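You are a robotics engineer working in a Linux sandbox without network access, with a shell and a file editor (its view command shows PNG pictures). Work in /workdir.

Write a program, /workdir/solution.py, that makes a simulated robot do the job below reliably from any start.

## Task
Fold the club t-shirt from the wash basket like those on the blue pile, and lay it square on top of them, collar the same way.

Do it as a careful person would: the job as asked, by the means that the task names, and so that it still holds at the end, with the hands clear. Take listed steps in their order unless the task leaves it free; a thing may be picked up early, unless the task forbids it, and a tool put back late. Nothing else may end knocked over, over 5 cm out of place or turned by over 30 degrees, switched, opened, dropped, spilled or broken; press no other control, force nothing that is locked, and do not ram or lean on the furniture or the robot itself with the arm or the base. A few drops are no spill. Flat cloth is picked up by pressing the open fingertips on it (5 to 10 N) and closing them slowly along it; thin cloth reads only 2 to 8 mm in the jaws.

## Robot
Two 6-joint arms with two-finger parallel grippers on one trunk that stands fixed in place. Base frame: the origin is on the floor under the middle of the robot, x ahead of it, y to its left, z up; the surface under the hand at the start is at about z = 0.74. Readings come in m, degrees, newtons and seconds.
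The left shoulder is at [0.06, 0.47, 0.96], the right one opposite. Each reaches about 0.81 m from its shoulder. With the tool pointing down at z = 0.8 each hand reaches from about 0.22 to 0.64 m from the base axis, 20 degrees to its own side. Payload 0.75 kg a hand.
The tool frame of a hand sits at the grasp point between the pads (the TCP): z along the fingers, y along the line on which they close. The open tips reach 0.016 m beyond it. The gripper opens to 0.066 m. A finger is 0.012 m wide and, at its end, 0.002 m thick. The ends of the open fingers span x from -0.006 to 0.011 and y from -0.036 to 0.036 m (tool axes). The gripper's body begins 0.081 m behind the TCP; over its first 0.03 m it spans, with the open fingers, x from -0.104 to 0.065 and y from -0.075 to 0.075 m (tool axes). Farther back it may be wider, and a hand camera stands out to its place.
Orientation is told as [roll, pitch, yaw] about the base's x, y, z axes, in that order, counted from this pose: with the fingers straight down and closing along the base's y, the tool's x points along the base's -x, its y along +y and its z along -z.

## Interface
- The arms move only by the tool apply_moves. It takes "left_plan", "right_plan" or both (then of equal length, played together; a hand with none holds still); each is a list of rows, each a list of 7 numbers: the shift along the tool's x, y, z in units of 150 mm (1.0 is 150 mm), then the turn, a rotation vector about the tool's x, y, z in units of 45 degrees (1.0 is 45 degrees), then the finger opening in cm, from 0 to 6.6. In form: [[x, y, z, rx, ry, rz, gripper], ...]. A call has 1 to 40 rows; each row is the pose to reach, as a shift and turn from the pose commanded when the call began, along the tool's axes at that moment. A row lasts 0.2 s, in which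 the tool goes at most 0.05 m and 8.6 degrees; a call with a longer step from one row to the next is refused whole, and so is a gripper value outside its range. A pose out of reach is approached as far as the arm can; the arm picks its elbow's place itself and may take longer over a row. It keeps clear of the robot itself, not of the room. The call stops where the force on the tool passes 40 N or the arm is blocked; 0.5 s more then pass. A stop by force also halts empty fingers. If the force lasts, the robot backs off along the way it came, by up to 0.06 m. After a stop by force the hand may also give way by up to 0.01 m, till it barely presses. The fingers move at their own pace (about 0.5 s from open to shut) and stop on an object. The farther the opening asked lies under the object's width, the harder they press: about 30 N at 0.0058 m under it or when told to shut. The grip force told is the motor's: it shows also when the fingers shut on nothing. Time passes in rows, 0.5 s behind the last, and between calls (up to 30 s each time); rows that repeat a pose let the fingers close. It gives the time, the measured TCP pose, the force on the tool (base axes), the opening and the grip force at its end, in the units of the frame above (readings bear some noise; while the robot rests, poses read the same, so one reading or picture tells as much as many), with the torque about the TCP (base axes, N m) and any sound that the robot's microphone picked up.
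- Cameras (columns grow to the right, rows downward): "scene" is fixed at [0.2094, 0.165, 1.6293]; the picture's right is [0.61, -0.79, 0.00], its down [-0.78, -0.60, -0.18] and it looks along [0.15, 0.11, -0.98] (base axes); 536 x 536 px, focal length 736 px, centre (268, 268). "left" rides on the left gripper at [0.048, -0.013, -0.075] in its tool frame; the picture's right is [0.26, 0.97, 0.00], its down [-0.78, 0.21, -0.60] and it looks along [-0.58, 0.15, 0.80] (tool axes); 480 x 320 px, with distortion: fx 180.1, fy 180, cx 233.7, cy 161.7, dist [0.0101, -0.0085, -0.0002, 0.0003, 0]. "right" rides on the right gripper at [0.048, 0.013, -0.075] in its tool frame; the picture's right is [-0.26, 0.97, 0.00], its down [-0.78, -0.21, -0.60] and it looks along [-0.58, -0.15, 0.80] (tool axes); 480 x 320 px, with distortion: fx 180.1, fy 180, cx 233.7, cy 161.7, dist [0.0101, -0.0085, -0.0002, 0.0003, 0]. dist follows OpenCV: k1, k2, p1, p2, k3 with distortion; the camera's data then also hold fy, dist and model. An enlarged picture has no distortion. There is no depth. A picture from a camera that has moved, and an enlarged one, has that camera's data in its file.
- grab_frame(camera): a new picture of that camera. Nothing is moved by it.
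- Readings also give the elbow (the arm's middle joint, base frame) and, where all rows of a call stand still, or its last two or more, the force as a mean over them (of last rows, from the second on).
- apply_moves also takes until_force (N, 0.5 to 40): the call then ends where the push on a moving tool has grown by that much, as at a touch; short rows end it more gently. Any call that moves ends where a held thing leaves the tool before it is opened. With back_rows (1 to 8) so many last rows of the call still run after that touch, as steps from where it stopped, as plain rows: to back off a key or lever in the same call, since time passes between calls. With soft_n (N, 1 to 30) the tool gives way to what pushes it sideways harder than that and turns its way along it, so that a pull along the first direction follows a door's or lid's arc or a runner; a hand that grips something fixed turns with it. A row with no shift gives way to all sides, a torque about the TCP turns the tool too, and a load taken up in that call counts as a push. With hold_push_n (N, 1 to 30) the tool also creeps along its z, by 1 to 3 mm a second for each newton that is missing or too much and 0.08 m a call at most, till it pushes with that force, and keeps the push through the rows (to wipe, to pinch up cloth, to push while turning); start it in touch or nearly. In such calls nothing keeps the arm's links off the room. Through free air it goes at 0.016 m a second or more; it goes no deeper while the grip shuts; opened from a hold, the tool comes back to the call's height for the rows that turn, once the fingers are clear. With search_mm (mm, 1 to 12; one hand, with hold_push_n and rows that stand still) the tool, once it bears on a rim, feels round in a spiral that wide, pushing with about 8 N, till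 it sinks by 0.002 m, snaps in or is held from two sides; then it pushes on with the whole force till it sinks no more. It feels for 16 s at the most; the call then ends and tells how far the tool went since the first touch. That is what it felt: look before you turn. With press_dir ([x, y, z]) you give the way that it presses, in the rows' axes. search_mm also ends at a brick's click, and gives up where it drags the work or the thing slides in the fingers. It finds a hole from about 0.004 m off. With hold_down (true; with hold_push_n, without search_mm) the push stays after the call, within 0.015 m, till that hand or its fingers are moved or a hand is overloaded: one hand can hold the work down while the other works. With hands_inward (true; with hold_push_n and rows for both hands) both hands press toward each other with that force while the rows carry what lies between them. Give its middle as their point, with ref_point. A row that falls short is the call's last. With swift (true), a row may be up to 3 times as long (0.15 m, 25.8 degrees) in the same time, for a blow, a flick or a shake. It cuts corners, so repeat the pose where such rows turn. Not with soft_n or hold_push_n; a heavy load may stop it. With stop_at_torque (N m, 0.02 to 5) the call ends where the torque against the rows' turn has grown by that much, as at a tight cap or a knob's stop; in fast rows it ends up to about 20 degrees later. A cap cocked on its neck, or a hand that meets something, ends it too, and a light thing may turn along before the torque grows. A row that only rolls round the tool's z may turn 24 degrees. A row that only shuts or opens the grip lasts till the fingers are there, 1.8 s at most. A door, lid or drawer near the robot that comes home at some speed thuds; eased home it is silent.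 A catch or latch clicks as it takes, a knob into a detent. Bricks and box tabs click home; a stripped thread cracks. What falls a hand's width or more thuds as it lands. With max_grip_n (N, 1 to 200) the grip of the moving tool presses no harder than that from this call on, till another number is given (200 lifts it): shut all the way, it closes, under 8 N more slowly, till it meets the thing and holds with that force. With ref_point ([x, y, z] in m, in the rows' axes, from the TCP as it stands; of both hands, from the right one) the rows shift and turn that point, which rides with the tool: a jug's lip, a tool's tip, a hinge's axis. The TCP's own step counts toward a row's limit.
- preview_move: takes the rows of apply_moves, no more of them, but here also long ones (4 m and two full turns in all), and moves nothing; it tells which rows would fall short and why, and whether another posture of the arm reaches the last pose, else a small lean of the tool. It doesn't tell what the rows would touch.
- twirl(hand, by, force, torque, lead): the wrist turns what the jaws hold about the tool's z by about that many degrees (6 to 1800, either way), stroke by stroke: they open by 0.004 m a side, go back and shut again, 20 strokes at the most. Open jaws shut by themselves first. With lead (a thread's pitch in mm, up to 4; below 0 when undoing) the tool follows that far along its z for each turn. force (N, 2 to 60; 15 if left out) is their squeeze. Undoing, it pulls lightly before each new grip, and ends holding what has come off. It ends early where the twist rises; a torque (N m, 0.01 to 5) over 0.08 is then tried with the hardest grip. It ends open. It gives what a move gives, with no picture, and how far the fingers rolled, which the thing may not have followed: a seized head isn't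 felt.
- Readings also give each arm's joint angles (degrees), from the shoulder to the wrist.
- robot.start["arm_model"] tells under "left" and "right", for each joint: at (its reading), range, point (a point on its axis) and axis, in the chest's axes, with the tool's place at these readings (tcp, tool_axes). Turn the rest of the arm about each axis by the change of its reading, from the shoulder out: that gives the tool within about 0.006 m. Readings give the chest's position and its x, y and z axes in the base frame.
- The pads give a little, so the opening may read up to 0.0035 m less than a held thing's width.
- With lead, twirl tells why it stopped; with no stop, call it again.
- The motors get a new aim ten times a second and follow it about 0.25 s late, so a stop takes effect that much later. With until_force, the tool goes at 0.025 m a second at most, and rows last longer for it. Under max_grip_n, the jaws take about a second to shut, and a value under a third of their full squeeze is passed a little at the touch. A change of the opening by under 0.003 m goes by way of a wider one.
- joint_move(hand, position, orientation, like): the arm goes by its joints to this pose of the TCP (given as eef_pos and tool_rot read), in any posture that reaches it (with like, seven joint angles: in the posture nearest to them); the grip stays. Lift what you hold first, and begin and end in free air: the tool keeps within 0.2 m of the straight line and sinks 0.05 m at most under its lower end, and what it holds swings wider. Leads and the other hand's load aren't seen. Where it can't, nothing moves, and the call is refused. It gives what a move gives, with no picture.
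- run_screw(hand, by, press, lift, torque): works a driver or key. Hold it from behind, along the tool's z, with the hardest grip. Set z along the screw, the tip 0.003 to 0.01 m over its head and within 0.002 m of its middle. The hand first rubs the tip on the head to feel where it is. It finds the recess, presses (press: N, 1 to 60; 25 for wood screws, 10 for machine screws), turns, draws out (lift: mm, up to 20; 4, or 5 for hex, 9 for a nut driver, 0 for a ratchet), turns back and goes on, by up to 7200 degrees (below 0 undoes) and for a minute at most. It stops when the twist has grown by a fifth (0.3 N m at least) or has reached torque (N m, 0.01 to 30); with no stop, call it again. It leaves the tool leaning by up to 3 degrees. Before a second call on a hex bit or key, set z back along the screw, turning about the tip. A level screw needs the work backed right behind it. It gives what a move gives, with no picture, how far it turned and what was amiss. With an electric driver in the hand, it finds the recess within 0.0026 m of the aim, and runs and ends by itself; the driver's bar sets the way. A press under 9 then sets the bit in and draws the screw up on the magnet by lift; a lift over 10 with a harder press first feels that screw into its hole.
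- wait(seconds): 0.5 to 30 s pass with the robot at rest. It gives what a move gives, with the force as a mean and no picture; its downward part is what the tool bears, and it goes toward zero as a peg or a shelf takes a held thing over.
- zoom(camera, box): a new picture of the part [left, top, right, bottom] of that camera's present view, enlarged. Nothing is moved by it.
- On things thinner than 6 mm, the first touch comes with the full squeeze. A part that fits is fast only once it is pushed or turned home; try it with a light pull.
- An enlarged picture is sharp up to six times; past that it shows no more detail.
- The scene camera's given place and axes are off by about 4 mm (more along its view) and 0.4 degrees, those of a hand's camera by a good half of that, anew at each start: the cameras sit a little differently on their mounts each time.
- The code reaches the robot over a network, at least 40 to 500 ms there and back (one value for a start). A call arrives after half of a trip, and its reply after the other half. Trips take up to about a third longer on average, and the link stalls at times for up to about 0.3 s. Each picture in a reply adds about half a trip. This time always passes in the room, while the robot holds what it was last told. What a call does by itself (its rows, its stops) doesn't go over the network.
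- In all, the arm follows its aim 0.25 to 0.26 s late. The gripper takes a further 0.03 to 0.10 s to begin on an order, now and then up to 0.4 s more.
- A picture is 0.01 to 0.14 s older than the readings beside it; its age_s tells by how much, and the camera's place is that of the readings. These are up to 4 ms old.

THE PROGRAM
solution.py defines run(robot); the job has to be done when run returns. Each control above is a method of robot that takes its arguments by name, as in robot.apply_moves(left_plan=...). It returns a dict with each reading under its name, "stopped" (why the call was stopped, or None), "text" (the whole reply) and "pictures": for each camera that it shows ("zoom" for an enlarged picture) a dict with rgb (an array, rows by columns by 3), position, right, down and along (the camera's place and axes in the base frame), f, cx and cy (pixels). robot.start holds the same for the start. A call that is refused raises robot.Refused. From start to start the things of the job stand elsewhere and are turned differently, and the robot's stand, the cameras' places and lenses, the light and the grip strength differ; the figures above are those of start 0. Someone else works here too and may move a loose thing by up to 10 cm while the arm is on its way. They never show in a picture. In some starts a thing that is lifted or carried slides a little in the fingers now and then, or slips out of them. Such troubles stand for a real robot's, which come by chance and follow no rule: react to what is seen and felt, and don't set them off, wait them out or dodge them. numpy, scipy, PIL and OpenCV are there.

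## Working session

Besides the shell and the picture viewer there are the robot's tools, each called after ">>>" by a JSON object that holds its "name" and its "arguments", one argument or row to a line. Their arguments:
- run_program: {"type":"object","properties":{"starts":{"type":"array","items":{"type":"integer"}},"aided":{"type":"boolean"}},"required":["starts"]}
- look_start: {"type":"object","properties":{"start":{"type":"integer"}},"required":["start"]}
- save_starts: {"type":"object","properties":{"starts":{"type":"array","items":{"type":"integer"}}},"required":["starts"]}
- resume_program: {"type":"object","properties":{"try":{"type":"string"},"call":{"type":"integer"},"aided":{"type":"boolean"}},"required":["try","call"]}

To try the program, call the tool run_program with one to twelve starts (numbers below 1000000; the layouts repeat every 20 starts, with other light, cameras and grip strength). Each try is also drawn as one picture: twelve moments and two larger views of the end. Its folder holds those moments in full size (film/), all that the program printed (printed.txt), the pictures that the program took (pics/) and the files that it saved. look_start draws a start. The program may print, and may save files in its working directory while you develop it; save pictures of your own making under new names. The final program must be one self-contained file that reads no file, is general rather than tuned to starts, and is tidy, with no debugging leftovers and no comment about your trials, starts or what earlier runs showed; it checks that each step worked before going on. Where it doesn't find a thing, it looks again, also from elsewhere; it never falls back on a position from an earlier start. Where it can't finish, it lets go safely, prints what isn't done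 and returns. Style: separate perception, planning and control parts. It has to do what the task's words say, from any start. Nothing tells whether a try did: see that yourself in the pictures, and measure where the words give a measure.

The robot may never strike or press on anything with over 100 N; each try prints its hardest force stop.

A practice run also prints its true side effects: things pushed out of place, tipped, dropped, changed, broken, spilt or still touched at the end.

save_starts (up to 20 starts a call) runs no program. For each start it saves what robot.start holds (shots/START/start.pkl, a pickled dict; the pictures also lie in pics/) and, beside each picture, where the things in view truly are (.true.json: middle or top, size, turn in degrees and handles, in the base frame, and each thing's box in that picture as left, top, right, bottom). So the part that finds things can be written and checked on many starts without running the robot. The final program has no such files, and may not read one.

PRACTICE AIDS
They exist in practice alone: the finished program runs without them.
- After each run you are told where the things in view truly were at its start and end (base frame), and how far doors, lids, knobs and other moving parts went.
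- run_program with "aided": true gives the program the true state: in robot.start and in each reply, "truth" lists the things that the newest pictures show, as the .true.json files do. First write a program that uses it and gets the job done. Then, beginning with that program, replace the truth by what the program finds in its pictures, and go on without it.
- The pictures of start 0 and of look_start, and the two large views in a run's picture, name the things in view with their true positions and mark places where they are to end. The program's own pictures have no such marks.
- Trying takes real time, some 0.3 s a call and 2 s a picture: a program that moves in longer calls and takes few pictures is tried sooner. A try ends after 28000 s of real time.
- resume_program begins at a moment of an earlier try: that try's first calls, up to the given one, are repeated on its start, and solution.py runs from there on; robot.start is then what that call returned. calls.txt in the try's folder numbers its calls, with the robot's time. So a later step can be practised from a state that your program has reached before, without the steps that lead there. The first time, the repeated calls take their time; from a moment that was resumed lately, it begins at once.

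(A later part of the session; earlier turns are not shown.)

```bash
cd /workdir; cat src/d_control.py
```

```text
# =============================================================================
# Control
# =============================================================================


class Arm:
    """One arm's last readings and the pose it was last told."""

    def __init__(self, hand, reply):
        self.hand, self.kinematics = hand, Kinematics(hand)
        self.read(reply)
        self.told = Pose(self.p + 0.006 * UP, TOOL_DOWN, OPEN)
        self.table_offset = 0.002

    def read(self, reply):
        self.p = np.array(reply[f'{self.hand}_eef_pos'])
        turned = Rotation.from_euler('xyz', reply[f'{self.hand}_tool_rot'], degrees=True)
        self.axes = turned.as_matrix() @ TOOL_DOWN
        self.gap = reply[f'{self.hand}_finger_gap']
        self.force = np.array(reply[f'{self.hand}_ft_force'])

    @property
    def lag(self):
        return self.p - self.told.p

    @property
    def holding(self):
        return self.told.opening == SHUT and self.gap > 0.0007

    def row(self, pose):
        shift = self.told.axes.T @ (pose.p - self.told.p) / 0.15
        swing = Rotation.from_matrix(self.told.axes.T @ pose.axes).as_rotvec(degrees=True) / 45
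        return [float(value) for value in (*shift, *swing, pose.opening)]

    def raised(self, height, xy=(0, 0)):
        return Pose(self.told.p + [*xy, height])


class Hands:
    """Moves the arms, takes the pictures, and checks each grip."""

    def __init__(self, robot):
        self.robot = robot
        self.left, self.right = Arm('left', robot.start), Arm('right', robot.start)
        self.arms = self.left, self.right

    def play(self, paths, swift=False):
        """Run one pose a row for each arm. A call that ends early is a setback."""
        count = max(len(path) for path in paths.values())
        paths = {arm: path + path[-1:] * (count - len(path)) for arm, path in paths.items()}
        for first in range(0, count, 40):
            chunks = {arm: path[first:first + 40] for arm, path in paths.items()}
            plans = {f'{arm.hand}_plan': [arm.row(pose) for pose in chunk] for arm, chunk in chunks.items()}
            t0 = _time.time()  #DBG
            try:
                reply = self.robot.apply_moves(swift=swift, **plans)
            except self.robot.Refused as refusal:
                raise Setback(f'a move was refused: {refusal}') from refusal
            trouble = reply['stopped'] or 'out of reach' in reply['text'] and 'a pose was out of reach'
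            for arm in self.arms:
                arm.read(reply)
            for arm, chunk in chunks.items():
                opening = SHUT if arm.gap < 0.012 else min(100 * arm.gap, OPEN)
                arm.told = Pose(arm.p, arm.axes, opening) if trouble else chunk[-1]
                log(f"  {reply['clock']:.1f} {arm.hand[0]} {chunk[-1].p} e{((arm.p - chunk[-1].p) * 1000).round().astype(int)} F{arm.force.round().astype(int)} tilt {np.degrees(np.arccos(-arm.told.axes[2, 2].clip(-1, 1))):.0f} gap {arm.gap * 1000:.1f} t{_time.time() - t0:.0f}")  #DBG
            _dbg['clock'] = reply['clock']; _dbg['calls'] = _dbg.get('calls', 0) + 1  #DBG
            if trouble:
                raise Setback(trouble)

    def move(self, goals, step=0.04):
        """Go in straight lines through the goals, of which each arm has the same number."""
        paths = {arm: [arm.told] for arm in goals}
        for leg in zip(*goals.values()):
            count = 1
            while True:
                lines = {arm: arm.kinematics.line(paths[arm][-1], goal, count)
                         for arm, goal in zip(goals, leg)}
                excess = max(coarseness(paths[arm][-1:] + lines[arm], step, 8.0) for arm in goals)
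                if excess <= 1:
                    break
                if count > 60:
                    raise OutOfReach('no smooth way leads there')
                count = max(count + 1, int(count * excess))
            for arm in goals:
                paths[arm] += lines[arm]
        self.play({arm: path[1:] for arm, path in paths.items()})

    def move_both(self, pairs, step=0.04):
        self.move(dict(zip(self.arms, zip(*pairs))), step)

    def travel(self, goals):
        """Take empty hands quickly through free air, drawn in on the way where need be."""
        paths = {}
        for arm, goal in goals.items():
            kinematics = arm.kinematics
            goal = goal._replace(axes=kinematics.lean(goal.p, goal.axes))
            if coarseness([arm.told, goal], 0.002, 0.5) < 1 and goal.opening == arm.told.opening:
                continue
            path = kinematics.sweep(arm.told, goal, 0.11, 22)
            floor = min(arm.told.p[2], goal.p[2], TABLE_Z + 0.16) - 0.015
            if any(pose.p[2] < floor or not kinematics.clear(*pose[:2]) for pose in path[:-1]):
                q = kinematics.joints(*path[len(path) // 2][:2])
                via = kinematics.pose((q[0], -5, 95, 0, 90, q[5]), goal.opening)
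                path = kinematics.sweep(arm.told, via, 0.11, 22) + kinematics.sweep(via, goal, 0.11, 22)
            paths[arm] = path
        if paths:
            self.play(paths, swift=True)

    def view(self, camera, box=None):
        reply = self.robot.grab_frame(camera=camera) if box is None else self.robot.zoom(camera=camera, box=box)
        picture = reply['pictures'][camera if box is None else 'zoom']
        note_truth(reply)  #DBG
        if camera == 'scene':
            return View(picture)
        return View(picture, camera, getattr(self, camera).told.opening)

    def hover(self, spots, above):
        """Bring each hand to that height over its spot, coming down last so that it lags little."""
        self.travel({arm: spot._replace(p=spot.p + (above + 0.07) * UP) for arm, spot in spots.items()})
        self.move({arm: [spot._replace(p=spot.p + above * UP)] for arm, spot in spots.items()})

    def press(self, points):
        """Lower the hands onto the points until the fingertips bear lightly on what lies there."""
        self.move({arm: [Pose(p - arm.lag + 0.016 * UP)] for arm, p in points.items()}, 0.03)
        free = {arm: arm.force[2] for arm in points}
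        self.move({arm: [Pose(p - arm.lag + (arm.table_offset - 0.002) * UP)]
                   for arm, p in points.items()}, 0.012)
        for _ in range(8):
            light = [arm for arm in points if arm.force[2] - free[arm] < 3.5]
            if not light:
                break
            self.move({arm: [arm.raised(-0.0028)] for arm in light})
        else:
            raise Setback('the fingers met nothing')
        hard = {arm: arm.force[2] - free[arm] - 6 for arm in points if arm.force[2] - free[arm] > 9}
        if hard:
            self.move({arm: [arm.raised(excess / 2500)] for arm, excess in hard.items()})

    def pinch(self, grips, cloth):
        """Pinch up cloth at the grips, each corrected by a close look from the hand itself."""
        spots = {}
        for arm, grip in grips.items():
            axes = arm.kinematics.grip_axes(grip)
            spots[arm] = Pose(at(grip.xy, tip_drop(axes, grip.opening)), axes, grip.opening)
        self.hover(spots, 0.035 + cloth.cover.thickness)
        points = {}
        for arm, grip in grips.items():
            shift, misfit = shift_seen(self.view(arm.hand), cloth, grip.xy)
            log('shift', arm.hand, shift, round(float(misfit), 3))  #DBG
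            if misfit > 0.2:
                raise Setback('the shirt is not where it was seen')
            points[arm] = spots[arm].p + [*shift, 0]
        self.press(points)
        self.move({arm: [Pose(opening=SHUT)] for arm in grips})
        for arm in grips:
            arm.table_offset = np.clip(arm.p[2] - points[arm][2], -0.006, 0.008)
        if not all(arm.holding for arm in grips):
            raise Setback('a pinch came up empty')
        return [points[arm] - spots[arm].p for arm in grips]

    def release(self, arms, opening=5.0, apart=0.0):
        """Open the hands and lift them off, two hands drawing apart as they rise."""
        away = apart * unit((self.left.told.p - self.right.told.p)[:2])
        self.move({arm: [Pose(opening=opening), arm.raised(0.12, away if arm is self.left else -away)]
                   for arm in arms})

    def drag(self, arm, path):
        """Hang what the hand holds at the head of the path and draw it out along the rest."""
        if arm.told.p[2] < TABLE_Z + 0.25:
            self.move({arm: [Pose(at(arm.told.p, 0.25))]}, 0.048)
        self.play({arm: arm.kinematics.sweep(arm.told, path[0], 0.048, 8.3)})
        self.move({arm: path[1:]}, 0.045)
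        self.release([arm], 6.0)

    def shove(self, path):
        """Press the open right hand on a thing at the head of the path and slide it along."""
        arm = self.right
        self.hover({arm: path[0]}, 0.05)
        self.press({arm: path[0].p + 0.006 * UP})
        offset = arm.told.p - path[0].p
        self.move({arm: [pose._replace(p=pose.p + offset) for pose in path[1:]]}, 0.03)
        self.move({arm: [arm.raised(0.11)]})
```

```bash
cd /workdir; cat src/e_job.py src/z_debug.py; cat dev/build.py
```

```text
# =============================================================================
# The job
# =============================================================================

FLAT, STRIP, PACKET, PILE = 0.006, 0.012, 0.02, 0.036


class Job:
    """Each step looks first, acts on what it sees, and names the step that comes next."""

    MOST_STEPS = 70

    def __init__(self, robot):
        self.hands = Hands(robot)
        self.table = self.plan = self.pile = self.basket = self.basket_home = None
        self.basket_away = False
        self.shirt_xy = None
        self.drawn_out = False
        self.misses = 0

    def run(self):
        step = self.survey
        step = dbg_resume(self) or step  #DBG
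        for _ in range(self.MOST_STEPS):
            if dbg_step(self, step): return  #DBG
            try:
                step = step()
                self.misses = 0
            except Setback as setback:
                print(f'{step.__name__}: {setback}'[:100])
                log('SETBACK', setback)  #DBG
                self.misses += 1
                self.let_go()
            if step is None or self.misses > 8:
                break
        log('END', _dbg.get('clock'))  #DBG

    def let_go(self):
        """Put down whatever is still held, and lift the hands clear."""
        hands = self.hands
        for arm in hands.arms * 2:
            try:
                if arm.holding and arm.p[2] > TABLE_Z + 0.14:
                    low = at((0.4, self.plan.work_y - 0.1), 0.04)
                    other = hands.left if arm is hands.right else hands.right
                    if not other.holding:
                        hands.travel({other: REST[other.hand]})
                    else:
                        low = at(arm.p, 0.04)
                    hands.move({arm: [Pose(low)]})
                if arm.p[2] <= TABLE_Z + 0.14:
                    hands.move({arm: [arm.raised(0.01)]})
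                    hands.release([arm], max(arm.told.opening, 4.0))
            except Setback as setback:
                print(f'letting go: {setback}'[:100])

    # --- looking ---

    def look(self, xy=None):
        """A view from high up: of the middle of the table, or of its part about a point."""
        right = self.hands.right
        joints = OVERVIEW_JOINTS if xy is None else lookout_joints(right.kinematics, xy)
        self.hands.travel({self.hands.left: REST['left'], right: right.kinematics.pose(joints, OPEN)})
        return register(self.hands.view('right'), self.table)

    def views(self, xy):
        """Views to search through, beginning with the best one for a point."""
        overview_first = xy is None or xy[1] > -0.33
        spots = [None, xy] if overview_first else [xy, None]
        for spot in spots + [(0.5, y) for y in (-0.45, -0.75, -0.1)]:
            try:
                yield self.look(spot)
            except Setback as setback:
                print(f'looking: {setback}'[:100])

    def enlarged(self, view, xy):
        closer = self.hands.view('right', view.box_around(xy))
        closer.correction = view.correction
        return closer

    def see_shirt(self, thickness):
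        best = None
        for view in self.views(self.shirt_xy):
            for cloth in find_cloths(view, self.table, thickness, self.pile)[:1]:
                closer = self.enlarged(view, cloth.cells[::9])
                cloth = (find_cloths(closer, self.table, thickness, self.pile) + [cloth])[0]
                cloth.view = closer  #DBG
                if best is None or cloth.area > best.area:
                    best = cloth
                if cloth.hidden_edge < 0.12:
                    self.shirt_xy = cloth.centre
                    return cloth
        if best is None:
            raise Setback('the shirt is not in sight')
        return best

    def see_pile(self):
        guess = (0.4, self.table.left - 0.95) if self.pile is None else self.pile.place.xy
        for view in self.views(guess):
            for cloth in find_cloths(view, self.table, PILE):
                if cloth.emblem is not None and cloth.hidden_edge < 0.05 \
                        and length(cloth.centre - self.shirt_xy) > 0.15:
                    closer = self.enlarged(view, cloth.cells[::9])
                    self.pile = Folded((find_cloths(closer, self.table, PILE) + [cloth])[0])
                    show_folded('pile', closer, self.pile)  #DBG
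                    return
        raise Setback('the pile is not in sight')

    def see_basket(self):
        for view in self.views(self.basket.xy):
            basket = find_basket(view, self.basket.xy, 0.22)
            show('basket', view, Patch.around(self.basket.xy, 0.32, 0.0025), None, [basket.to_table(basket_rim())] if basket else [], h=0.06)  #DBG
            if basket:
                self.basket = basket
                return view
        raise Setback('the basket is not in sight')

    # --- the basket ---

    def slide_basket(self, goal):
        """Slide the basket by its near wall as far toward the goal as one hand can."""
        hands = self.hands
        hand, route = self.plan.basket_route(self.basket, goal)
        arm = getattr(hands, hand)
        wall = at(self.basket.to_table(Planner.BASKET_WALL), 0.042)
        axes = arm.kinematics.level(wall, self.basket.yaw + (90 if hand == 'right' else -90), 10)
        hands.hover({arm: Pose(wall, axes, 5.0)}, 0.06)
        if not self.basket_away:
            now = find_basket(hands.view('scene'), self.basket.xy) or self.basket
            if length(now.xy - self.basket.xy) > 0.012 or abs(now.yaw - self.basket.yaw) > 6:
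                self.basket = self.basket_home = now
                raise Setback('the basket has been moved')
        lag = arm.lag
        hands.move({arm: [Pose(wall - lag), Pose(opening=SHUT)]}, 0.025)
        if not arm.holding:
            raise Setback("the basket's wall was missed")
        self.basket_away = True
        poses = [Pose(at(place.to_table(Planner.BASKET_WALL), 0.05) - lag,
                      turn(UP, place.yaw - self.basket.yaw) @ axes) for place in [self.basket] + route]
        try:
            hands.move({arm: poses + [Pose(poses[-1].p - 0.008 * UP)]}, 0.035)
        finally:
            self.basket = Place(arm.p[:2], route[-1].yaw).shifted(-Planner.BASKET_WALL[0])
        hands.release([arm], 3.5)

    # --- the steps ---

    def survey(self):
        hands = self.hands
        lookout = lookout_joints(hands.right.kinematics, (0.5, -0.7))
        hands.travel({hands.left: REST['left'], hands.right: hands.right.kinematics.pose(lookout, OPEN)})
        view = hands.view('scene')
        self.table = find_table(view)
        self.plan = Planner(hands.left.kinematics, hands.right.kinematics, self.table)
        heaps = find_cloths(view, self.table, PILE)
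        self.shirt_xy = heaps[0].centre if heaps else np.array([self.table.near + 0.25, self.table.left - 0.25])
        self.basket = find_basket(view, self.shirt_xy)
        if self.basket is None:
            self.basket = Place(self.shirt_xy, 0.0)
            self.see_basket()
        self.basket_home = self.basket
        self.see_pile()
        log(self.table)  #DBG
        return self.park_basket

    def park_basket(self):
        if self.basket_away or self.misses:
            self.see_basket()
        if not self.basket_away:
            self.basket_home = self.basket
        if length(self.basket.xy - self.plan.parking.xy) < 0.05:
            self.shirt_xy = self.basket.xy
            return self.spread
        self.slide_basket(self.plan.parking)
        return self.park_basket

    def take_out(self, cloth):
        """Grasp the top of the heap in the basket and draw it out over the table."""
        hands, arm = self.hands, self.hands.right
        xy = self.basket.to_table(np.clip(self.basket.to_own(cloth.centre), -0.05, 0.05))
        top = Pose(at(xy, 0.07), arm.kinematics.level(at(xy, 0.07), 0, 60), 6.0)
        hands.hover({arm: top}, 0.06)
        for deeper in (0, 0.02, 0.036):
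            hands.move({arm: [Pose(top.p - deeper * UP, opening=6.0), Pose(opening=SHUT)]}, 0.025)
            if arm.holding:
                return hands.drag(arm, self.plan.drag_path(arm.kinematics, 0.3))
        raise Setback('the shirt in the basket was missed')

    def spread(self):
        """One move toward a shirt that lies flat, front up, with its hem to the left."""
        hands, plan = self.hands, self.plan
        cloth = self.see_shirt(FLAT)
        self.shirt_xy = None
        if np.all(np.abs(self.basket.to_own(cloth.centre)) < BASKET_SIZE / 2):
            self.take_out(cloth)
            return self.spread
        lie = read_lie(cloth)
        fold, side = plan.fold_grips(lie), plan.side_grips(lie)
        ends = self.drawn_out and plan.end_grips(cloth)
        patient = self.misses < 3
        show_lie(self, lie, fold, side, ends)  #DBG
        if fold and patient:
            hands.pinch(dict(zip(hands.arms, fold)), cloth)
            path = plan.thirds_path(self.span() + 0.012)
            hands.move_both(path[:2])
            hands.move_both(path[2:], 0.03)
            hands.release(hands.arms, 4.0, apart=0.01)
            return self.halve
        if side and patient:
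            grips, way = side
            hands.pinch(dict(zip(hands.arms, grips)), cloth)
            self.lay(np.clip(0.371, self.span() + 0.012, self.span() + 0.03), 0.36, way)
        elif ends and patient:
            hands.pinch(dict(zip(hands.arms, ends)), cloth)
            self.lay(self.span() + 0.012, 0.31, -1)
        else:
            grip = plan.drag_grip(lie, self.misses)
            if grip is None:
                raise OutOfReach('the shirt is out of reach')
            hands.pinch({hands.right: grip}, cloth)
            self.drawn_out = False
            hands.drag(hands.right, plan.drag_path(hands.right.kinematics, 0.5))
            self.drawn_out = True
        return self.spread

    def span(self):
        return length((self.hands.left.p - self.hands.right.p)[:2])

    def lay(self, span, hanging, way):
        self.drawn_out = False
        path = self.plan.lay_path(span, hanging, way)
        self.hands.move_both(path[:2])
        self.hands.move_both(path[2:])
        self.hands.release(self.hands.arms, apart=0.03)

    def halve(self):
        hands = self.hands
        strip = Folded(self.see_shirt(STRIP), Planner.STRIP_BEARING)
        show_folded('strip', strip.cloth.view, strip)  #DBG
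        if strip.emblem is None or strip.long < 0.39 or abs(strip.wide - self.pile.wide) > 0.04:
            return self.spread
        shifts = hands.pinch(dict(zip(hands.arms, self.plan.half_grips(strip, self.pile))), strip.cloth)
        path = [[pose._replace(p=pose.p + shift) for pose, shift in zip(pair, shifts)]
                for pair in self.plan.half_path(strip, self.pile)]
        for first in (0, 2, 4):
            hands.move_both(path[first:first + 2], 0.03)
        hands.release(hands.arms, 4.0, apart=0.02)
        self.packet_yaw = strip.place.yaw
        return self.turn_packet

    def see_packet(self):
        packet = Folded(self.see_shirt(PACKET), self.packet_yaw)
        show_folded('packet', packet.cloth.view, packet)  #DBG
        self.packet_yaw = packet.place.yaw
        return packet

    def shove(self, places, behind=0.0):
        self.hands.shove(self.plan.shove_path([place.shifted(-behind) for place in places]))
        self.shirt_xy, self.packet_yaw = places[-1]

    def turn_packet(self):
        packet, goal = self.see_packet(), self.plan.waiting_place(self.pile)
        if packet.emblem is None:
            return self.spread
        self.shove([packet.place, Place(np.array([0.43, (packet.place.xy[1] + goal.xy[1]) / 2]),
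                                        (packet.place.yaw + goal.yaw) / 2), goal])
        return self.return_basket

    def return_basket(self):
        self.see_basket()
        if length(self.basket.xy - self.basket_home.xy) < 0.025 and abs(self.basket.yaw - self.basket_home.yaw) < 12:
            self.basket_away = False
            return self.launch
        self.slide_basket(self.basket_home)
        return self.return_basket

    def launch(self):
        self.see_pile()
        packet = self.see_packet()
        goal = self.plan.launch_place(self.pile, packet)
        self.shove([packet.place, Place(np.array([goal.xy[0], packet.place.xy[1]]), goal.yaw), goal], 0.03)
        return self.stack

    def stack(self):
        hands, arm = self.hands, self.hands.right
        packet = self.see_packet()
        shift, = hands.pinch({arm: self.plan.stack_grip(packet)}, packet.cloth)
        path = self.plan.stack_path(packet, self.pile, arm.told.axes)
        hands.move({arm: [pose._replace(p=pose.p + shift) for pose in path]})
        hands.release([arm], 5.5)
        return self.check

    def check(self):
        view = self.look(self.pile.place.xy)
        closer = self.enlarged(view, self.pile.place.to_table([[x, y] for x in (-.16, .16) for y in (-.14, .14)]))
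        top = Folded(find_cloths(closer, self.table, 0.056)[0], self.pile.place.yaw)
        show_folded('top', closer, top, self.pile)  #DBG


def run(robot):
    Job(robot).run()
import time as _time
_dbg = {'file': None, 'n': 0}
np.set_printoptions(precision=3, suppress=True, linewidth=250, legacy='1.25')
def log(*a):
    if _dbg['file'] is None: _dbg['file'] = open('log.txt', 'w')
    print(*a, file=_dbg['file'], flush=True)
def lie_text(l):
    f = lambda g: f'{g(-1):.1f}/{g(1):.1f}'
    return f'sc {l.score:.2f} sp {l.spill:.2f} yaw {l.place.yaw:.0f} up {int(l.face_up)} A {l.cloth.area:.3f}|co {l.collar():.1f} sh {f(l.shoulder)} sl {f(l.sleeve)}|fl {f(l.flank)} he {f(l.hem)}'
def draw(view, patch, cloth=None, shapes=(), marks=(), text='', h=0.004):
    c, seen = view.top(patch, h)
    im = np.ascontiguousarray((215 * np.clip(c, 0, 1.2) ** 0.8 * (0.45 + 0.55 * seen[..., None])).clip(0, 255).astype(np.uint8)[::-1, ::-1])
    px = lambda p: (int(round(im.shape[1] - 1 - (p[1] - patch.low[1]) / patch.cell)), int(round(im.shape[0] - 1 - (p[0] - patch.low[0]) / patch.cell)))
    if cloth is not None:
        for p in cloth.edge.points: cv2.circle(im, px(p), 0, (0, 255, 0), -1)
    for s in shapes:
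        for p in s: cv2.circle(im, px(p), 1, (255, 0, 0), -1)
    for k, p in enumerate(marks): cv2.circle(im, px(p), 4, ((255, 255, 0), (255, 0, 255))[k % 2], 2)
    for k, t in enumerate(text.split('|')):
        cv2.putText(im, t, (2, 11 + 12 * k), 0, 0.38, (255, 255, 255), 3); cv2.putText(im, t, (2, 11 + 12 * k), 0, 0.38, (0, 0, 0), 1)
    return im
def show(name, *a, **k):
    _dbg['n'] += 1
    cv2.imwrite(f"d{_dbg['n']:03d}_{name}.png", draw(*a, **k)[..., ::-1])
WORK = Patch((0.15, -0.6), (0.8, 0.2), 0.0025)
import pickle as _pickle, os as _os, copy as _copy
def note_truth(reply):
    for t in reply.get('truth') or []:
        if t['name'].startswith('blue club'): _dbg['truth'] = t
def truth_text():
    t = _dbg.get('truth')
    return f"TRUE {t['own_corners']} neck {t['neck']} top {t['top_z']}" if t else ''
def label_truth(im, patch):
    t = _dbg.get('truth')
    if t:
        for n, p in zip(('H0', 'H1', 'S2', 'S3', 'N'), t['own_corners'] + [t['neck']]):
            q = (int(im.shape[1] - 1 - (p[1] - patch.low[1]) / patch.cell), int(im.shape[0] - 1 - (p[0] - patch.low[0]) / patch.cell))
            cv2.circle(im, q, 2, (0, 0, 0), -1); cv2.putText(im, n, (q[0] + 3, q[1] - 2), 0, 0.36, (0, 0, 0), 1)
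def show(name, view, patch, *a, **k):
    _dbg['n'] += 1
    im = draw(view, patch, *a, **k)
    if name not in ('close', 'basket', 'pile'): label_truth(im, patch)
    cv2.imwrite(f"d{_dbg['n']:03d}_{name}.png", im[..., ::-1])
def show_lie(job, lie, fold, side, ends):
    grips = fold or (side and side[0]) or ends or [job.plan.drag_grip(lie, job.misses)]
    act = 'FOLD' if fold else f'SIDE{side[1]:+d}' if side else 'ENDS' if ends else 'DRAG'
    log('LIE', act, lie_text(lie), truth_text())
    show('lie', lie.cloth.view, WORK, None, [lie.place.to_table(SHIRT.points[::2])], [g.xy for g in grips if g], lie_text(lie) + ' ' + act)
def show_folded(name, view, f, other=None):
    text = f'{name} {f.place.xy} {f.place.yaw:.1f}|L {f.long:.3f} W {f.wide:.3f} b {f.bulge:.3f} d {f.dent:.3f}|em {f.emblem}'
    log('FOLDED', text, truth_text() if name != 'pile' else '')
    r = 0.26 if name == 'strip' else 0.182
    show(name, view, Patch(f.place.xy - [r, r * 16 / 13], f.place.xy + [r - 1e-6, r * 16 / 13 - 1e-6], r / 130), f.cloth, [f.ring] + ([other.ring] if other else []), [], text, f.cloth.cover.thickness)
STOP_BEFORE = @STOP@
MAX_CLOCK = @CLOCK@
RESUME = @RESUME@
def _plain(v):
    if isinstance(v, Place): return ('Place', v.xy, v.yaw)
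    if isinstance(v, Table): return ('Table', dict(v.__dict__))
    if isinstance(v, Folded): return ('Folded', {k: _plain(x) for k, x in v.__dict__.items() if k != 'cloth'})
    return v
def _unplain(v):
    if isinstance(v, tuple) and v and isinstance(v[0], str):
        if v[0] == 'Place': return Place(*v[1:])
        if v[0] == 'Table': return Table(**v[1])
        if v[0] == 'Folded':
            f = Folded.__new__(Folded); f.__dict__.update({k: _unplain(x) for k, x in v[1].items()}); return f
    return v
def dbg_step(job, step):
    clock = _dbg.get('clock', 0)
    log(f'STEP {step.__name__} at {clock}')
    st = {k: _plain(v) for k, v in job.__dict__.items() if k not in ('hands', 'plan')}
    _dbg.setdefault('states', []).append((clock, step.__name__, st, [(tuple(a.told), a.table_offset) for a in job.hands.arms]))
    _pickle.dump(_dbg['states'], open('states.pkl', 'wb'))
    return step.__name__ in STOP_BEFORE or clock > MAX_CLOCK
def dbg_resume(job):
    if not RESUME: return None
    clock = job.hands.robot.start['clock']
    c, name, st, arms = min(_pickle.load(open(RESUME + '/states.pkl', 'rb')), key=lambda s: abs(s[0] - clock))
    log('resumed', clock, c, name); _dbg['clock'] = clock
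    job.__dict__.update({k: _unplain(v) for k, v in st.items()})
    for a, (told, off) in zip(job.hands.arms, arms): a.told, a.table_offset = Pose(*told), off
    job.plan = Planner(job.hands.left.kinematics, job.hands.right.kinematics, job.table)
    return getattr(job, name)
"""build.py final | build.py [stop=a,b] [clock=N] [resume=runs/xxx]"""
import sys,glob,os
opt=dict(a.split('=') for a in sys.argv[1:] if '=' in a); final='final' in sys.argv
parts=[open(f).read().rstrip('\n') for f in sorted(glob.glob('/workdir/src/[a-y]_*.py'))]
s='\n\n\n'.join(parts)+'\n'
if final: s=''.join(l for l in s.splitlines(True) if not l.rstrip().endswith('#DBG'))
else:
    s+='\n\n'+open('/workdir/src/z_debug.py').read().replace('@STOP@',repr(opt.get('stop','').split(','))).replace('@CLOCK@',opt.get('clock','600')).replace('@RESUME@',repr(opt.get('resume') and os.path.abspath(opt['resume'])))
open(opt.get('out','/workdir/solution.py'),'w').write(s); compile(s,'solution.py','exec'); print(len(s.splitlines()),'lines')
```

```bash
cd /workdir; python3 dev/build.py clock=420
```

```text
1487 lines
```

>>> {"name": "run_program", "arguments": {
  "starts": [120,121,123,125,132,139],
  "aided": true
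}}

```text
start 120: the program ran to its end; ended at 424 s after 200 calls; force stops 0; side effects: none; picture: runs/047_start120/film.png
truly, at the start (base frame, m): blue club t-shirt middle [0.428, 0.219, 0.776], its own corners (two of the hem, then the upper outer ends) [[0.397, 0.19, 0.746], [0.416, 0.246, 0.745], [0.411, 0.309, 0.745], [0.458, 0.166, 0.745]], the middle of its top edge [0.451, 0.279, 0.769], 19% lying open; wash basket middle [0.419, 0.222, 0.77], turned -99.0 degrees
truly, at the end (base frame, m): blue club t-shirt middle [0.388, -0.124, 0.75], its own corners (two of the hem, then the upper outer ends) [[0.377, -0.378, 0.742], [0.531, -0.144, 0.745], [0.349, 0.046, 0.752], [0.564, -0.157, 0.747]], the middle of its top edge [0.377, 0.024, 0.742], 48% lying open; folded blue t-shirt middle [0.43, -0.585, 0.75], turned -92.0 degrees; wash basket middle [0.687, -0.623, 0.77], turned -91.0 degrees
park_basket: stopped in row 8 (right hand): the arm was blocked; the commanded pose is now the measu

start 121: the program ran to its end; ended at 435 s after 207 calls; force stops 0; side effects: none; picture: runs/047_start121/film.png
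truly, at the start (base frame, m): blue club t-shirt middle [0.445, 0.147, 0.776], its own corners (two of the hem, then the upper outer ends) [[0.407, 0.127, 0.746], [0.441, 0.176, 0.745], [0.453, 0.238, 0.745], [0.46, 0.087, 0.745]], the middle of its top edge [0.483, 0.198, 0.769], 20% lying open; wash basket middle [0.437, 0.152, 0.77], turned -115.0 degrees
truly, at the end (base frame, m): blue club t-shirt middle [0.423, -0.133, 0.756], its own corners (two of the hem, then the upper outer ends) [[0.436, -0.072, 0.763], [0.46, -0.025, 0.755], [0.466, -0.129, 0.741], [0.462, -0.195, 0.747]], the middle of its top edge [0.458, -0.295, 0.748], 37% lying open

start 123: the program ran to its end; ended at 441 s after 246 calls; force stops 0; side effects: none; picture: runs/047_start123/film.png
truly, at the start (base frame, m): blue club t-shirt middle [0.437, -0.105, 0.776], its own corners (two of the hem, then the upper outer ends) [[0.398, -0.122, 0.746], [0.435, -0.076, 0.745], [0.45, -0.014, 0.745], [0.449, -0.165, 0.745]], the middle of its top edge [0.478, -0.055, 0.769], 20% lying open; wash basket middle [0.429, -0.099, 0.77], turned -118.0 degrees
truly, at the end (base frame, m): blue club t-shirt middle [0.434, -0.095, 0.758], its own corners (two of the hem, then the upper outer ends) [[0.399, 0.09, 0.769], [0.41, -0.057, 0.785], [0.507, -0.267, 0.742], [0.432, -0.18, 0.778]], the middle of its top edge [0.418, -0.143, 0.742], 33% lying open

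start 125: the program ran to its end; ended at 430 s after 241 calls; force stops 0; side effects: none; picture: runs/047_start125/film.png
truly, at the start (base frame, m): blue club t-shirt middle [0.411, 0.015, 0.776], its own corners (two of the hem, then the upper outer ends) [[0.379, -0.013, 0.746], [0.4, 0.042, 0.745], [0.397, 0.105, 0.745], [0.439, -0.04, 0.745]], the middle of its top edge [0.436, 0.074, 0.769], 20% lying open; wash basket middle [0.402, 0.018, 0.77], turned -101.0 degrees
truly, at the end (base frame, m): blue club t-shirt middle [0.449, -0.159, 0.745], its own corners (two of the hem, then the upper outer ends) [[0.539, 0.086, 0.747], [0.288, 0.037, 0.742], [0.449, -0.266, 0.741], [0.681, -0.228, 0.747]], the middle of its top edge [0.461, -0.355, 0.742], 82% lying open; wash basket middle [0.656, -0.608, 0.77], turned -89.0 degrees
survey: the pile is not in sight
survey: the pile is not in sight
survey: the pile is not in sight
survey: the pile is not in sight
survey: the pile is not in sight
spread: a pose was out of reach
spread: the fingers met nothing

start 132: the program ran to its end; ended at 440 s after 222 calls; force stops 0; side effects: none; picture: runs/047_start132/film.png
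truly, at the start (base frame, m): blue club t-shirt middle [0.43, -0.129, 0.776], its own corners (two of the hem, then the upper outer ends) [[0.413, -0.168, 0.746], [0.409, -0.109, 0.745], [0.379, -0.053, 0.745], [0.48, -0.166, 0.745]], the middle of its top edge [0.428, -0.065, 0.769], 20% lying open; wash basket middle [0.421, -0.13, 0.77], turned -75.0 degrees
truly, at the end (base frame, m): blue club t-shirt middle [0.401, -0.184, 0.75], its own corners (two of the hem, then the upper outer ends) [[0.248, -0.023, 0.751], [0.498, 0.0, 0.742], [0.529, -0.351, 0.743], [0.466, -0.146, 0.747]], the middle of its top edge [0.36, -0.377, 0.754], 55% lying open; wash basket middle [0.701, -0.621, 0.77], turned -90.0 degrees

start 139: the program ran to its end; ended at 401 s after 236 calls; force stops 0; side effects: none; picture: runs/047_start139/film.png
truly, at the start (base frame, m): blue club t-shirt middle [0.467, 0.067, 0.776], its own corners (two of the hem, then the upper outer ends) [[0.427, 0.054, 0.746], [0.468, 0.096, 0.745], [0.49, 0.156, 0.745], [0.472, 0.006, 0.745]], the middle of its top edge [0.513, 0.112, 0.769], 20% lying open; wash basket middle [0.46, 0.073, 0.77], turned -124.0 degrees
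truly, at the end (base frame, m): blue club t-shirt middle [0.424, -0.677, 0.798], its own corners (two of the hem, then the upper outer ends) [[0.477, -0.676, 0.792], [0.506, -0.669, 0.785], [0.509, -0.682, 0.797], [0.473, -0.679, 0.807]], the middle of its top edge [0.539, -0.668, 0.787], 28% lying open
```

```bash
cd /workdir; for s in 120 121 123 125 132 139; do echo == $s; grep -E "^(STEP|LIE|FOLDED|SETBACK|END)" runs/047_start$s/log.txt | sed 's/TRUE.*//' | cut -c1-150 | grep -v "STEP spread"; done
```

```text
== 120
STEP survey at 0
FOLDED pile [ 0.425 -0.577] 0.5|L 0.219 W 0.177 b 0.004 d 0.011|em [0.003 0.   ] 
STEP park_basket at 4.7
STEP park_basket at 18.7
SETBACK stopped in row 8 (right hand): the arm was blocked; the commanded pose is now the measured one
STEP park_basket at 25.2
STEP park_basket at 44.0
LIE DRAG sc 0.21 sp 0.00 yaw 49 up 0 A 0.037|co 0.3 sh 0.9/0.0 sl 0.5/0.0|fl 0.0/0.0 he 0.0/0.0 
LIE ENDS sc 0.31 sp 0.00 yaw -162 up 0 A 0.064|co 0.3 sh 0.6/0.4 sl 0.5/0.4|fl 0.0/0.0 he 0.0/0.0 
LIE DRAG sc 0.30 sp 0.00 yaw -121 up 0 A 0.065|co 0.0 sh 0.0/0.0 sl 0.0/0.8|fl 0.1/0.5 he 0.8/0.7 
LIE ENDS sc 0.28 sp 0.01 yaw -1 up 0 A 0.055|co 0.6 sh 0.8/0.5 sl 0.2/0.3|fl 0.0/0.0 he 0.0/0.0 
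LIE DRAG sc 0.22 sp 0.01 yaw 33 up 0 A 0.061|co 0.7 sh 0.1/0.9 sl 0.0/0.3|fl 0.0/0.0 he 0.0/0.0 
LIE ENDS sc 0.19 sp 0.05 yaw 4 up 0 A 0.051|co 0.2 sh 0.8/0.9 sl 0.1/0.2|fl 0.0/0.0 he 0.0/0.0 
LIE DRAG sc 0.21 sp 0.07 yaw 15 up 0 A 0.074|co 0.1 sh 0.9/0.2 sl 0.4/0.4|fl 0.0/0.0 he 0.0/0.0 
LIE ENDS sc 0.17 sp 0.00 yaw -94 up 0 A 0.047|co 0.2 sh 0.6/0.0 sl 0.0/0.0|fl 0.9/0.0 he 0.4/0.0 
LIE DRAG sc 0.19 sp 0.00 yaw 132 up 0 A 0.069|co 0.0 sh 0.8/0.0 sl 0.0/0.0|fl 0.5/0.1 he 0.0/0.6 
LIE ENDS sc 0.27 sp 0.03 yaw 5 up 0 A 0.057|co 0.3 sh 0.7/1.0 sl 0.2/0.4|fl 0.0/0.0 he 0.0/0.0 
LIE DRAG sc 0.20 sp 0.11 yaw -30 up 0 A 0.072|co 0.9 sh 0.3/1.0 sl 0.0/0.5|fl 0.0/0.0 he 0.0/0.0 
LIE ENDS sc 0.29 sp 0.00 yaw -160 up 0 A 0.048|co 0.6 sh 0.7/0.3 sl 0.7/0.1|fl 0.0/0.0 he 0.0/0.0 
== 121
STEP survey at 0
FOLDED pile [ 0.381 -0.638] 0.9|L 0.224 W 0.181 b 0.004 d 0.010|em [-0.001  0.   ] 
STEP park_basket at 4.8
STEP park_basket at 18.4
STEP park_basket at 36.5
LIE DRAG sc 0.24 sp 0.01 yaw 7 up 0 A 0.040|co 0.3 sh 0.0/0.9 sl 0.0/0.8|fl 0.0/0.0 he 0.0/0.0 
LIE ENDS sc 0.32 sp 0.00 yaw -163 up 0 A 0.053|co 0.5 sh 0.8/0.6 sl 0.2/0.5|fl 0.0/0.0 he 0.0/0.0 
LIE DRAG sc 0.23 sp 0.05 yaw 15 up 0 A 0.059|co 0.2 sh 0.9/0.5 sl 0.6/0.2|fl 0.0/0.0 he 0.0/0.0 
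LIE DRAG sc 0.28 sp 0.00 yaw 177 up 0 A 0.041|co 0.6 sh 0.3/0.7 sl 0.0/0.7|fl 0.0/0.0 he 0.0/0.0 
LIE ENDS sc 0.22 sp 0.00 yaw -173 up 0 A 0.057|co 0.0 sh 0.7/0.0 sl 0.7/0.0|fl 0.0/0.0 he 0.0/0.0 
LIE DRAG sc 0.26 sp 0.00 yaw -96 up 0 A 0.053|co 0.0 sh 0.0/0.5 sl 0.0/0.8|fl 0.0/0.4 he 0.0/0.0 
LIE DRAG sc 0.28 sp 0.00 yaw 35 up 0 A 0.048|co 0.5 sh 0.6/0.4 sl 0.7/0.0|fl 0.0/0.0 he 0.0/0.0 
LIE DRAG sc 0.31 sp 0.01 yaw 7 up 0 A 0.050|co 0.7 sh 0.2/0.8 sl 0.0/0.8|fl 0.0/0.0 he 0.0/0.0 
LIE ENDS sc 0.36 sp 0.00 yaw 10 up 0 A 0.055|co 0.6 sh 0.9/0.9 sl 0.3/0.4|fl 0.0/0.0 he 0.0/0.0 
LIE DRAG sc 0.26 sp 0.00 yaw 36 up 0 A 0.064|co 0.2 sh 0.2/0.9 sl 0.0/0.6|fl 0.1/0.0 he 0.0/0.0 
LIE ENDS sc 0.31 sp 0.00 yaw 5 up 0 A 0.051|co 0.7 sh 0.8/0.8 sl 0.0/0.5|fl 0.0/0.0 he 0.0/0.0 
LIE DRAG sc 0.32 sp 0.00 yaw -60 up 0 A 0.064|co 0.5 sh 0.0/0.8 sl 0.0/0.8|fl 0.0/0.0 he 0.0/0.0 
LIE DRAG sc 0.27 sp 0.01 yaw 4 up 0 A 0.049|co 0.5 sh 0.6/0.9 sl 0.0/0.6|fl 0.0/0.0 he 0.0/0.0 
== 123
STEP survey at 0
FOLDED pile [ 0.381 -0.818] 1.5|L 0.219 W 0.174 b 0.005 d 0.011|em [0.003 0.001] 
STEP park_basket at 3.7
STEP park_basket at 18.8
LIE DRAG sc 0.22 sp 0.01 yaw -131 up 0 A 0.043|co 0.3 sh 0.5/0.2 sl 0.7/0.0|fl 0.0/0.0 he 0.0/0.0 
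LIE ENDS sc 0.25 sp 0.01 yaw -50 up 0 A 0.057|co 0.0 sh 0.4/0.0 sl 0.9/0.0|fl 0.1/0.0 he 0.1/0.3 
LIE DRAG sc 0.26 sp 0.00 yaw -87 up 0 A 0.076|co 0.5 sh 0.0/0.8 sl 0.0/0.2|fl 0.0/0.8 he 0.1/0.0 
LIE ENDS sc 0.25 sp 0.00 yaw -171 up 0 A 0.061|co 0.0 sh 0.5/0.5 sl 0.1/0.7|fl 0.0/0.0 he 0.0/0.0 
LIE DRAG sc 0.24 sp 0.00 yaw -17 up 0 A 0.057|co 0.2 sh 0.8/0.0 sl 0.5/0.0|fl 0.0/0.2 he 0.0/0.0 
LIE ENDS sc 0.26 sp 0.03 yaw 169 up 0 A 0.046|co 0.7 sh 0.3/0.8 sl 0.0/0.6|fl 0.0/0.0 he 0.0/0.0 
LIE DRAG sc 0.35 sp 0.00 yaw -52 up 0 A 0.067|co 0.6 sh 0.1/0.9 sl 0.0/0.8|fl 0.0/0.1 he 0.0/0.0 
LIE DRAG sc 0.23 sp 0.00 yaw -142 up 0 A 0.049|co 0.5 sh 0.9/0.1 sl 0.5/0.0|fl 0.0/0.0 he 0.0/0.0 
LIE DRAG sc 0.11 sp 0.00 yaw -176 up 0 A 0.049|co 0.8 sh 0.6/0.8 sl 0.0/0.0|fl 0.0/0.0 he 0.0/0.0 
LIE DRAG sc 0.33 sp 0.00 yaw 39 up 1 A 0.051|co 0.6 sh 0.6/0.1 sl 0.5/0.0|fl 0.0/0.0 he 0.0/0.0 
LIE DRAG sc 0.31 sp 0.00 yaw -167 up 0 A 0.051|co 0.8 sh 0.9/0.5 sl 0.5/0.0|fl 0.0/0.0 he 0.0/0.0 
LIE DRAG sc 0.28 sp 0.00 yaw 3 up 0 A 0.049|co 0.7 sh 0.3/0.9 sl 0.0/0.6|fl 0.0/0.0 he 0.0/0.0 
LIE ENDS sc 0.24 sp 0.00 yaw -179 up 0 A 0.050|co 0.0 sh 0.3/0.2 sl 0.2/0.6|fl 0.0/0.0 he 0.0/0.0 
LIE DRAG sc 0.19 sp 0.00 yaw -94 up 0 A 0.064|co 0.1 sh 0.0/0.9 sl 0.0/0.1|fl 0.0/0.7 he 0.2/0.0 
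LIE ENDS sc 0.27 sp 0.00 yaw 26 up 0 A 0.057|co 0.7 sh 0.1/0.9 sl 0.0/0.6|fl 0.0/0.0 he 0.0/0.0 
LIE DRAG sc 0.29 sp 0.00 yaw 26 up 0 A 0.056|co 0.7 sh 0.6/0.8 sl 0.0/0.4|fl 0.0/0.0 he 0.0/0.0 
== 125
STEP survey at 0
SETBACK the pile is not in sight
STEP survey at 13.2
SETBACK the pile is not in sight
STEP survey at 25.9
SETBACK the pile is not in sight
STEP survey at 38.6
SETBACK the pile is not in sight
STEP survey at 51.9
SETBACK the pile is not in sight
STEP survey at 64.4
FOLDED pile [ 0.387 -0.736] 1.0|L 0.225 W 0.179 b 0.004 d 0.010|em [-0.001  0.001] 
STEP park_basket at 66.8
STEP park_basket at 84.8
SETBACK a pose was out of reach
LIE DRAG sc 0.19 sp 0.00 yaw 108 up 0 A 0.043|co 0.3 sh 0.0/0.8 sl 0.0/0.4|fl 0.0/0.0 he 0.0/0.0 
LIE ENDS sc 0.28 sp 0.00 yaw -61 up 0 A 0.056|co 0.0 sh 0.8/0.0 sl 0.5/0.0|fl 0.8/0.0 he 0.2/0.0 
LIE DRAG sc 0.30 sp 0.00 yaw -60 up 0 A 0.056|co 0.0 sh 0.0/0.8 sl 0.0/1.0|fl 0.0/0.3 he 0.0/0.0 
LIE DRAG sc 0.25 sp 0.00 yaw 87 up 0 A 0.060|co 0.1 sh 0.8/0.0 sl 0.5/0.0|fl 0.5/0.0 he 0.0/0.0 
LIE ENDS sc 0.29 sp 0.00 yaw -42 up 1 A 0.069|co 0.1 sh 0.7/0.0 sl 0.8/0.0|fl 0.0/0.0 he 0.0/0.4 
LIE SIDE-1 sc 0.48 sp 0.00 yaw -22 up 0 A 0.088|co 0.8 sh 0.7/0.9 sl 0.3/0.8|fl 0.0/0.5 he 0.0/0.0 
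SETBACK the fingers met nothing
LIE SIDE-1 sc 0.51 sp 0.00 yaw -23 up 0 A 0.089|co 0.9 sh 0.8/0.9 sl 0.3/0.8|fl 0.0/0.7 he 0.0/0.0 
LIE SIDE-1 sc 0.49 sp 0.00 yaw -77 up 1 A 0.111|co 1.0 sh 0.8/0.9 sl 0.0/0.1|fl 0.7/0.6 he 0.0/0.0 
LIE SIDE+1 sc 0.62 sp 0.00 yaw -77 up 1 A 0.127|co 0.8 sh 0.6/0.9 sl 0.0/0.3|fl 0.9/0.8 he 0.3/0.8 
LIE SIDE-1 sc 0.70 sp 0.00 yaw -75 up 1 A 0.135|co 0.9 sh 0.9/0.8 sl 0.2/0.0|fl 1.0/1.0 he 0.9/0.9 
== 132
STEP survey at 0
FOLDED pile [ 0.438 -0.887] 0.7|L 0.222 W 0.177 b 0.005 d 0.011|em [0.001 0.001] 
STEP park_basket at 4.5
STEP park_basket at 25.8
LIE DRAG sc 0.24 sp 0.00 yaw 23 up 0 A 0.046|co 0.7 sh 0.3/0.8 sl 0.0/0.4|fl 0.0/0.0 he 0.0/0.0 
LIE ENDS sc 0.28 sp 0.01 yaw -161 up 0 A 0.061|co 0.6 sh 0.8/0.6 sl 0.4/0.2|fl 0.0/0.0 he 0.0/0.0 
LIE DRAG sc 0.29 sp 0.00 yaw -98 up 0 A 0.086|co 0.0 sh 0.0/0.1 sl 0.0/0.8|fl 0.0/0.3 he 0.6/0.8 
LIE ENDS sc 0.33 sp 0.02 yaw 1 up 0 A 0.073|co 0.7 sh 0.1/0.9 sl 0.3/0.7|fl 0.0/0.0 he 0.0/0.0 
LIE DRAG sc 0.31 sp 0.00 yaw 102 up 0 A 0.084|co 0.2 sh 0.9/0.0 sl 0.8/0.0|fl 0.6/0.0 he 0.2/0.1 
LIE ENDS sc 0.17 sp 0.11 yaw 160 up 0 A 0.059|co 0.7 sh 0.0/0.8 sl 0.0/0.6|fl 0.0/0.1 he 0.0/0.0 
LIE DRAG sc 0.69 sp 0.00 yaw 46 up 1 A 0.083|co 0.9 sh 0.9/1.0 sl 0.9/0.5|fl 0.5/0.0 he 0.0/0.0 
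LIE ENDS sc 0.26 sp 0.01 yaw -75 up 0 A 0.050|co 0.1 sh 0.0/0.9 sl 0.0/0.7|fl 0.0/0.6 he 0.0/0.0 
LIE DRAG sc 0.27 sp 0.00 yaw 23 up 0 A 0.049|co 0.6 sh 0.2/0.8 sl 0.1/0.5|fl 0.0/0.0 he 0.0/0.0 
LIE ENDS sc 0.24 sp 0.04 yaw 162 up 0 A 0.061|co 0.7 sh 0.1/0.9 sl 0.0/0.6|fl 0.0/0.0 he 0.0/0.0 
LIE DRAG sc 0.38 sp 0.01 yaw -167 up 0 A 0.104|co 0.9 sh 0.8/0.9 sl 0.1/0.1|fl 0.3/0.3 he 0.0/0.0 
LIE ENDS sc 0.31 sp 0.01 yaw -167 up 0 A 0.054|co 0.5 sh 0.5/0.9 sl 0.3/0.5|fl 0.0/0.0 he 0.0/0.0 
LIE DRAG sc 0.57 sp 0.00 yaw 56 up 0 A 0.098|co 0.9 sh 1.0/0.9 sl 0.9/0.3|fl 0.8/0.0 he 0.1/0.0 
LIE ENDS sc 0.24 sp 0.02 yaw -158 up 0 A 0.051|co 0.6 sh 0.5/0.5 sl 0.6/0.0|fl 0.0/0.0 he 0.0/0.0 
== 139
STEP survey at 0
FOLDED pile [ 0.43  -0.681] 0.8|L 0.221 W 0.177 b 0.004 d 0.010|em [0.002 0.   ] 
STEP park_basket at 3.8
STEP park_basket at 14.3
STEP park_basket at 31.0
LIE DRAG sc 0.23 sp 0.00 yaw 9 up 0 A 0.041|co 0.0 sh 0.6/0.0 sl 0.9/0.0|fl 0.0/0.0 he 0.0/0.0 
LIE ENDS sc 0.28 sp 0.01 yaw 32 up 0 A 0.059|co 0.7 sh 0.8/0.1 sl 0.6/0.0|fl 0.0/0.0 he 0.0/0.0 
LIE DRAG sc 0.26 sp 0.01 yaw 108 up 0 A 0.070|co 0.4 sh 0.8/0.0 sl 0.5/0.0|fl 0.7/0.0 he 0.2/0.1 
LIE DRAG sc 0.31 sp 0.00 yaw 29 up 0 A 0.039|co 0.5 sh 0.7/0.3 sl 0.9/0.0|fl 0.0/0.0 he 0.0/0.0 
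LIE ENDS sc 0.31 sp 0.01 yaw 12 up 0 A 0.057|co 0.5 sh 0.8/0.6 sl 0.4/0.4|fl 0.0/0.0 he 0.0/0.0 
LIE SIDE-1 sc 0.50 sp 0.00 yaw -28 up 0 A 0.080|co 1.0 sh 0.9/0.9 sl 0.2/0.6|fl 0.0/0.9 he 0.0/0.0 
LIE SIDE+1 sc 0.55 sp 0.00 yaw -80 up 1 A 0.106|co 1.0 sh 0.5/1.0 sl 0.0/0.9|fl 0.0/0.4 he 0.1/0.0 
LIE SIDE-1 sc 0.64 sp 0.00 yaw -84 up 1 A 0.107|co 0.9 sh 1.0/0.5 sl 1.0/0.0|fl 1.0/0.0 he 0.5/0.1 
LIE SIDE+1 sc 0.68 sp 0.00 yaw -77 up 1 A 0.121|co 0.8 sh 0.7/1.0 sl 0.0/0.9|fl 0.0/0.9 he 0.6/0.7 
LIE FOLD sc 0.68 sp 0.00 yaw -76 up 1 A 0.118|co 0.9 sh 1.0/0.6 sl 1.0/0.0|fl 0.7/0.0 he 0.8/0.7 
STEP halve at 288.9
FOLDED strip [ 0.409 -0.154] -105.4|L 0.429 W 0.185 b 0.010 d 0.027|em [-0.008  0.01 ] 
STEP turn_packet at 314.3
FOLDED packet [ 0.449 -0.057] -102.3|L 0.227 W 0.217 b 0.011 d 0.016|em [-0.017  0.009] 
STEP return_basket at 329.0
STEP return_basket at 347.8
STEP return_basket at 360.7
STEP launch at 363.0
FOLDED pile [ 0.428 -0.689] 0.7|L 0.220 W 0.177 b 0.005 d 0.010|em [0.003 0.   ] 
FOLDED packet [ 0.418 -0.415] -1.5|L 0.232 W 0.216 b 0.012 d 0.018|em [-0.008  0.002] 
STEP stack at 379.3
FOLDED packet [ 0.672 -0.675] 7.6|L 0.230 W 0.212 b 0.013 d 0.022|em [-0.005 -0.   ] 
STEP check at 398.7
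FOLDED top [ 0.43 -0.68] 3.6|L 0.222 W 0.184 b 0.023 d 0.016|em [-0.016 -0.002] 
END 400.6
```

```bash
cd /workdir; cat dev/mont.py; python3 dev/mont.py /tmp/m1.png 6 320 $(for s in 120 121 123 125 132 139; do ls runs/047_start$s/d*_lie.png | sed -n 1p; done) $(for s in 120 121 123 125 132 139; do ls runs/047_start$s/d*_lie.png | sed -n 2p; done) $(for s in 120 121 123 125 132 139; do ls runs/047_start$s/d*_lie.png | sed -n 3p; done) $(for s in 120 121 123 125 132 139; do ls runs/047_start$s/d*_lie.png | sed -n 4p; done)
```

```text
import sys,glob,os
from PIL import Image, ImageDraw
# usage: mont.py out cols width files...
out,cols,w=sys.argv[1],int(sys.argv[2]),int(sys.argv[3]); fs=sys.argv[4:]
ims=[Image.open(f).convert('RGB') for f in fs]
h=int(w*ims[0].height/ims[0].width)
M=Image.new('RGB',(w*cols,h*((len(ims)+cols-1)//cols)))
for i,(f,im) in enumerate(zip(fs,ims)):
    s=min(w/im.width,h/im.height); im=im.resize((int(im.width*s),int(im.height*s)),Image.LANCZOS)
    ps=f.split('/'); lab=(next((p for p in ps if '_start' in p),'')+' '+ps[-1])[:-4]
    d=ImageDraw.Draw(im); d.rectangle((0,0,6*len(lab),11),fill='black'); d.text((1,0),lab,fill='yellow')
    M.paste(im,(w*(i%cols),h*(i//cols)))
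M.save(out)
```

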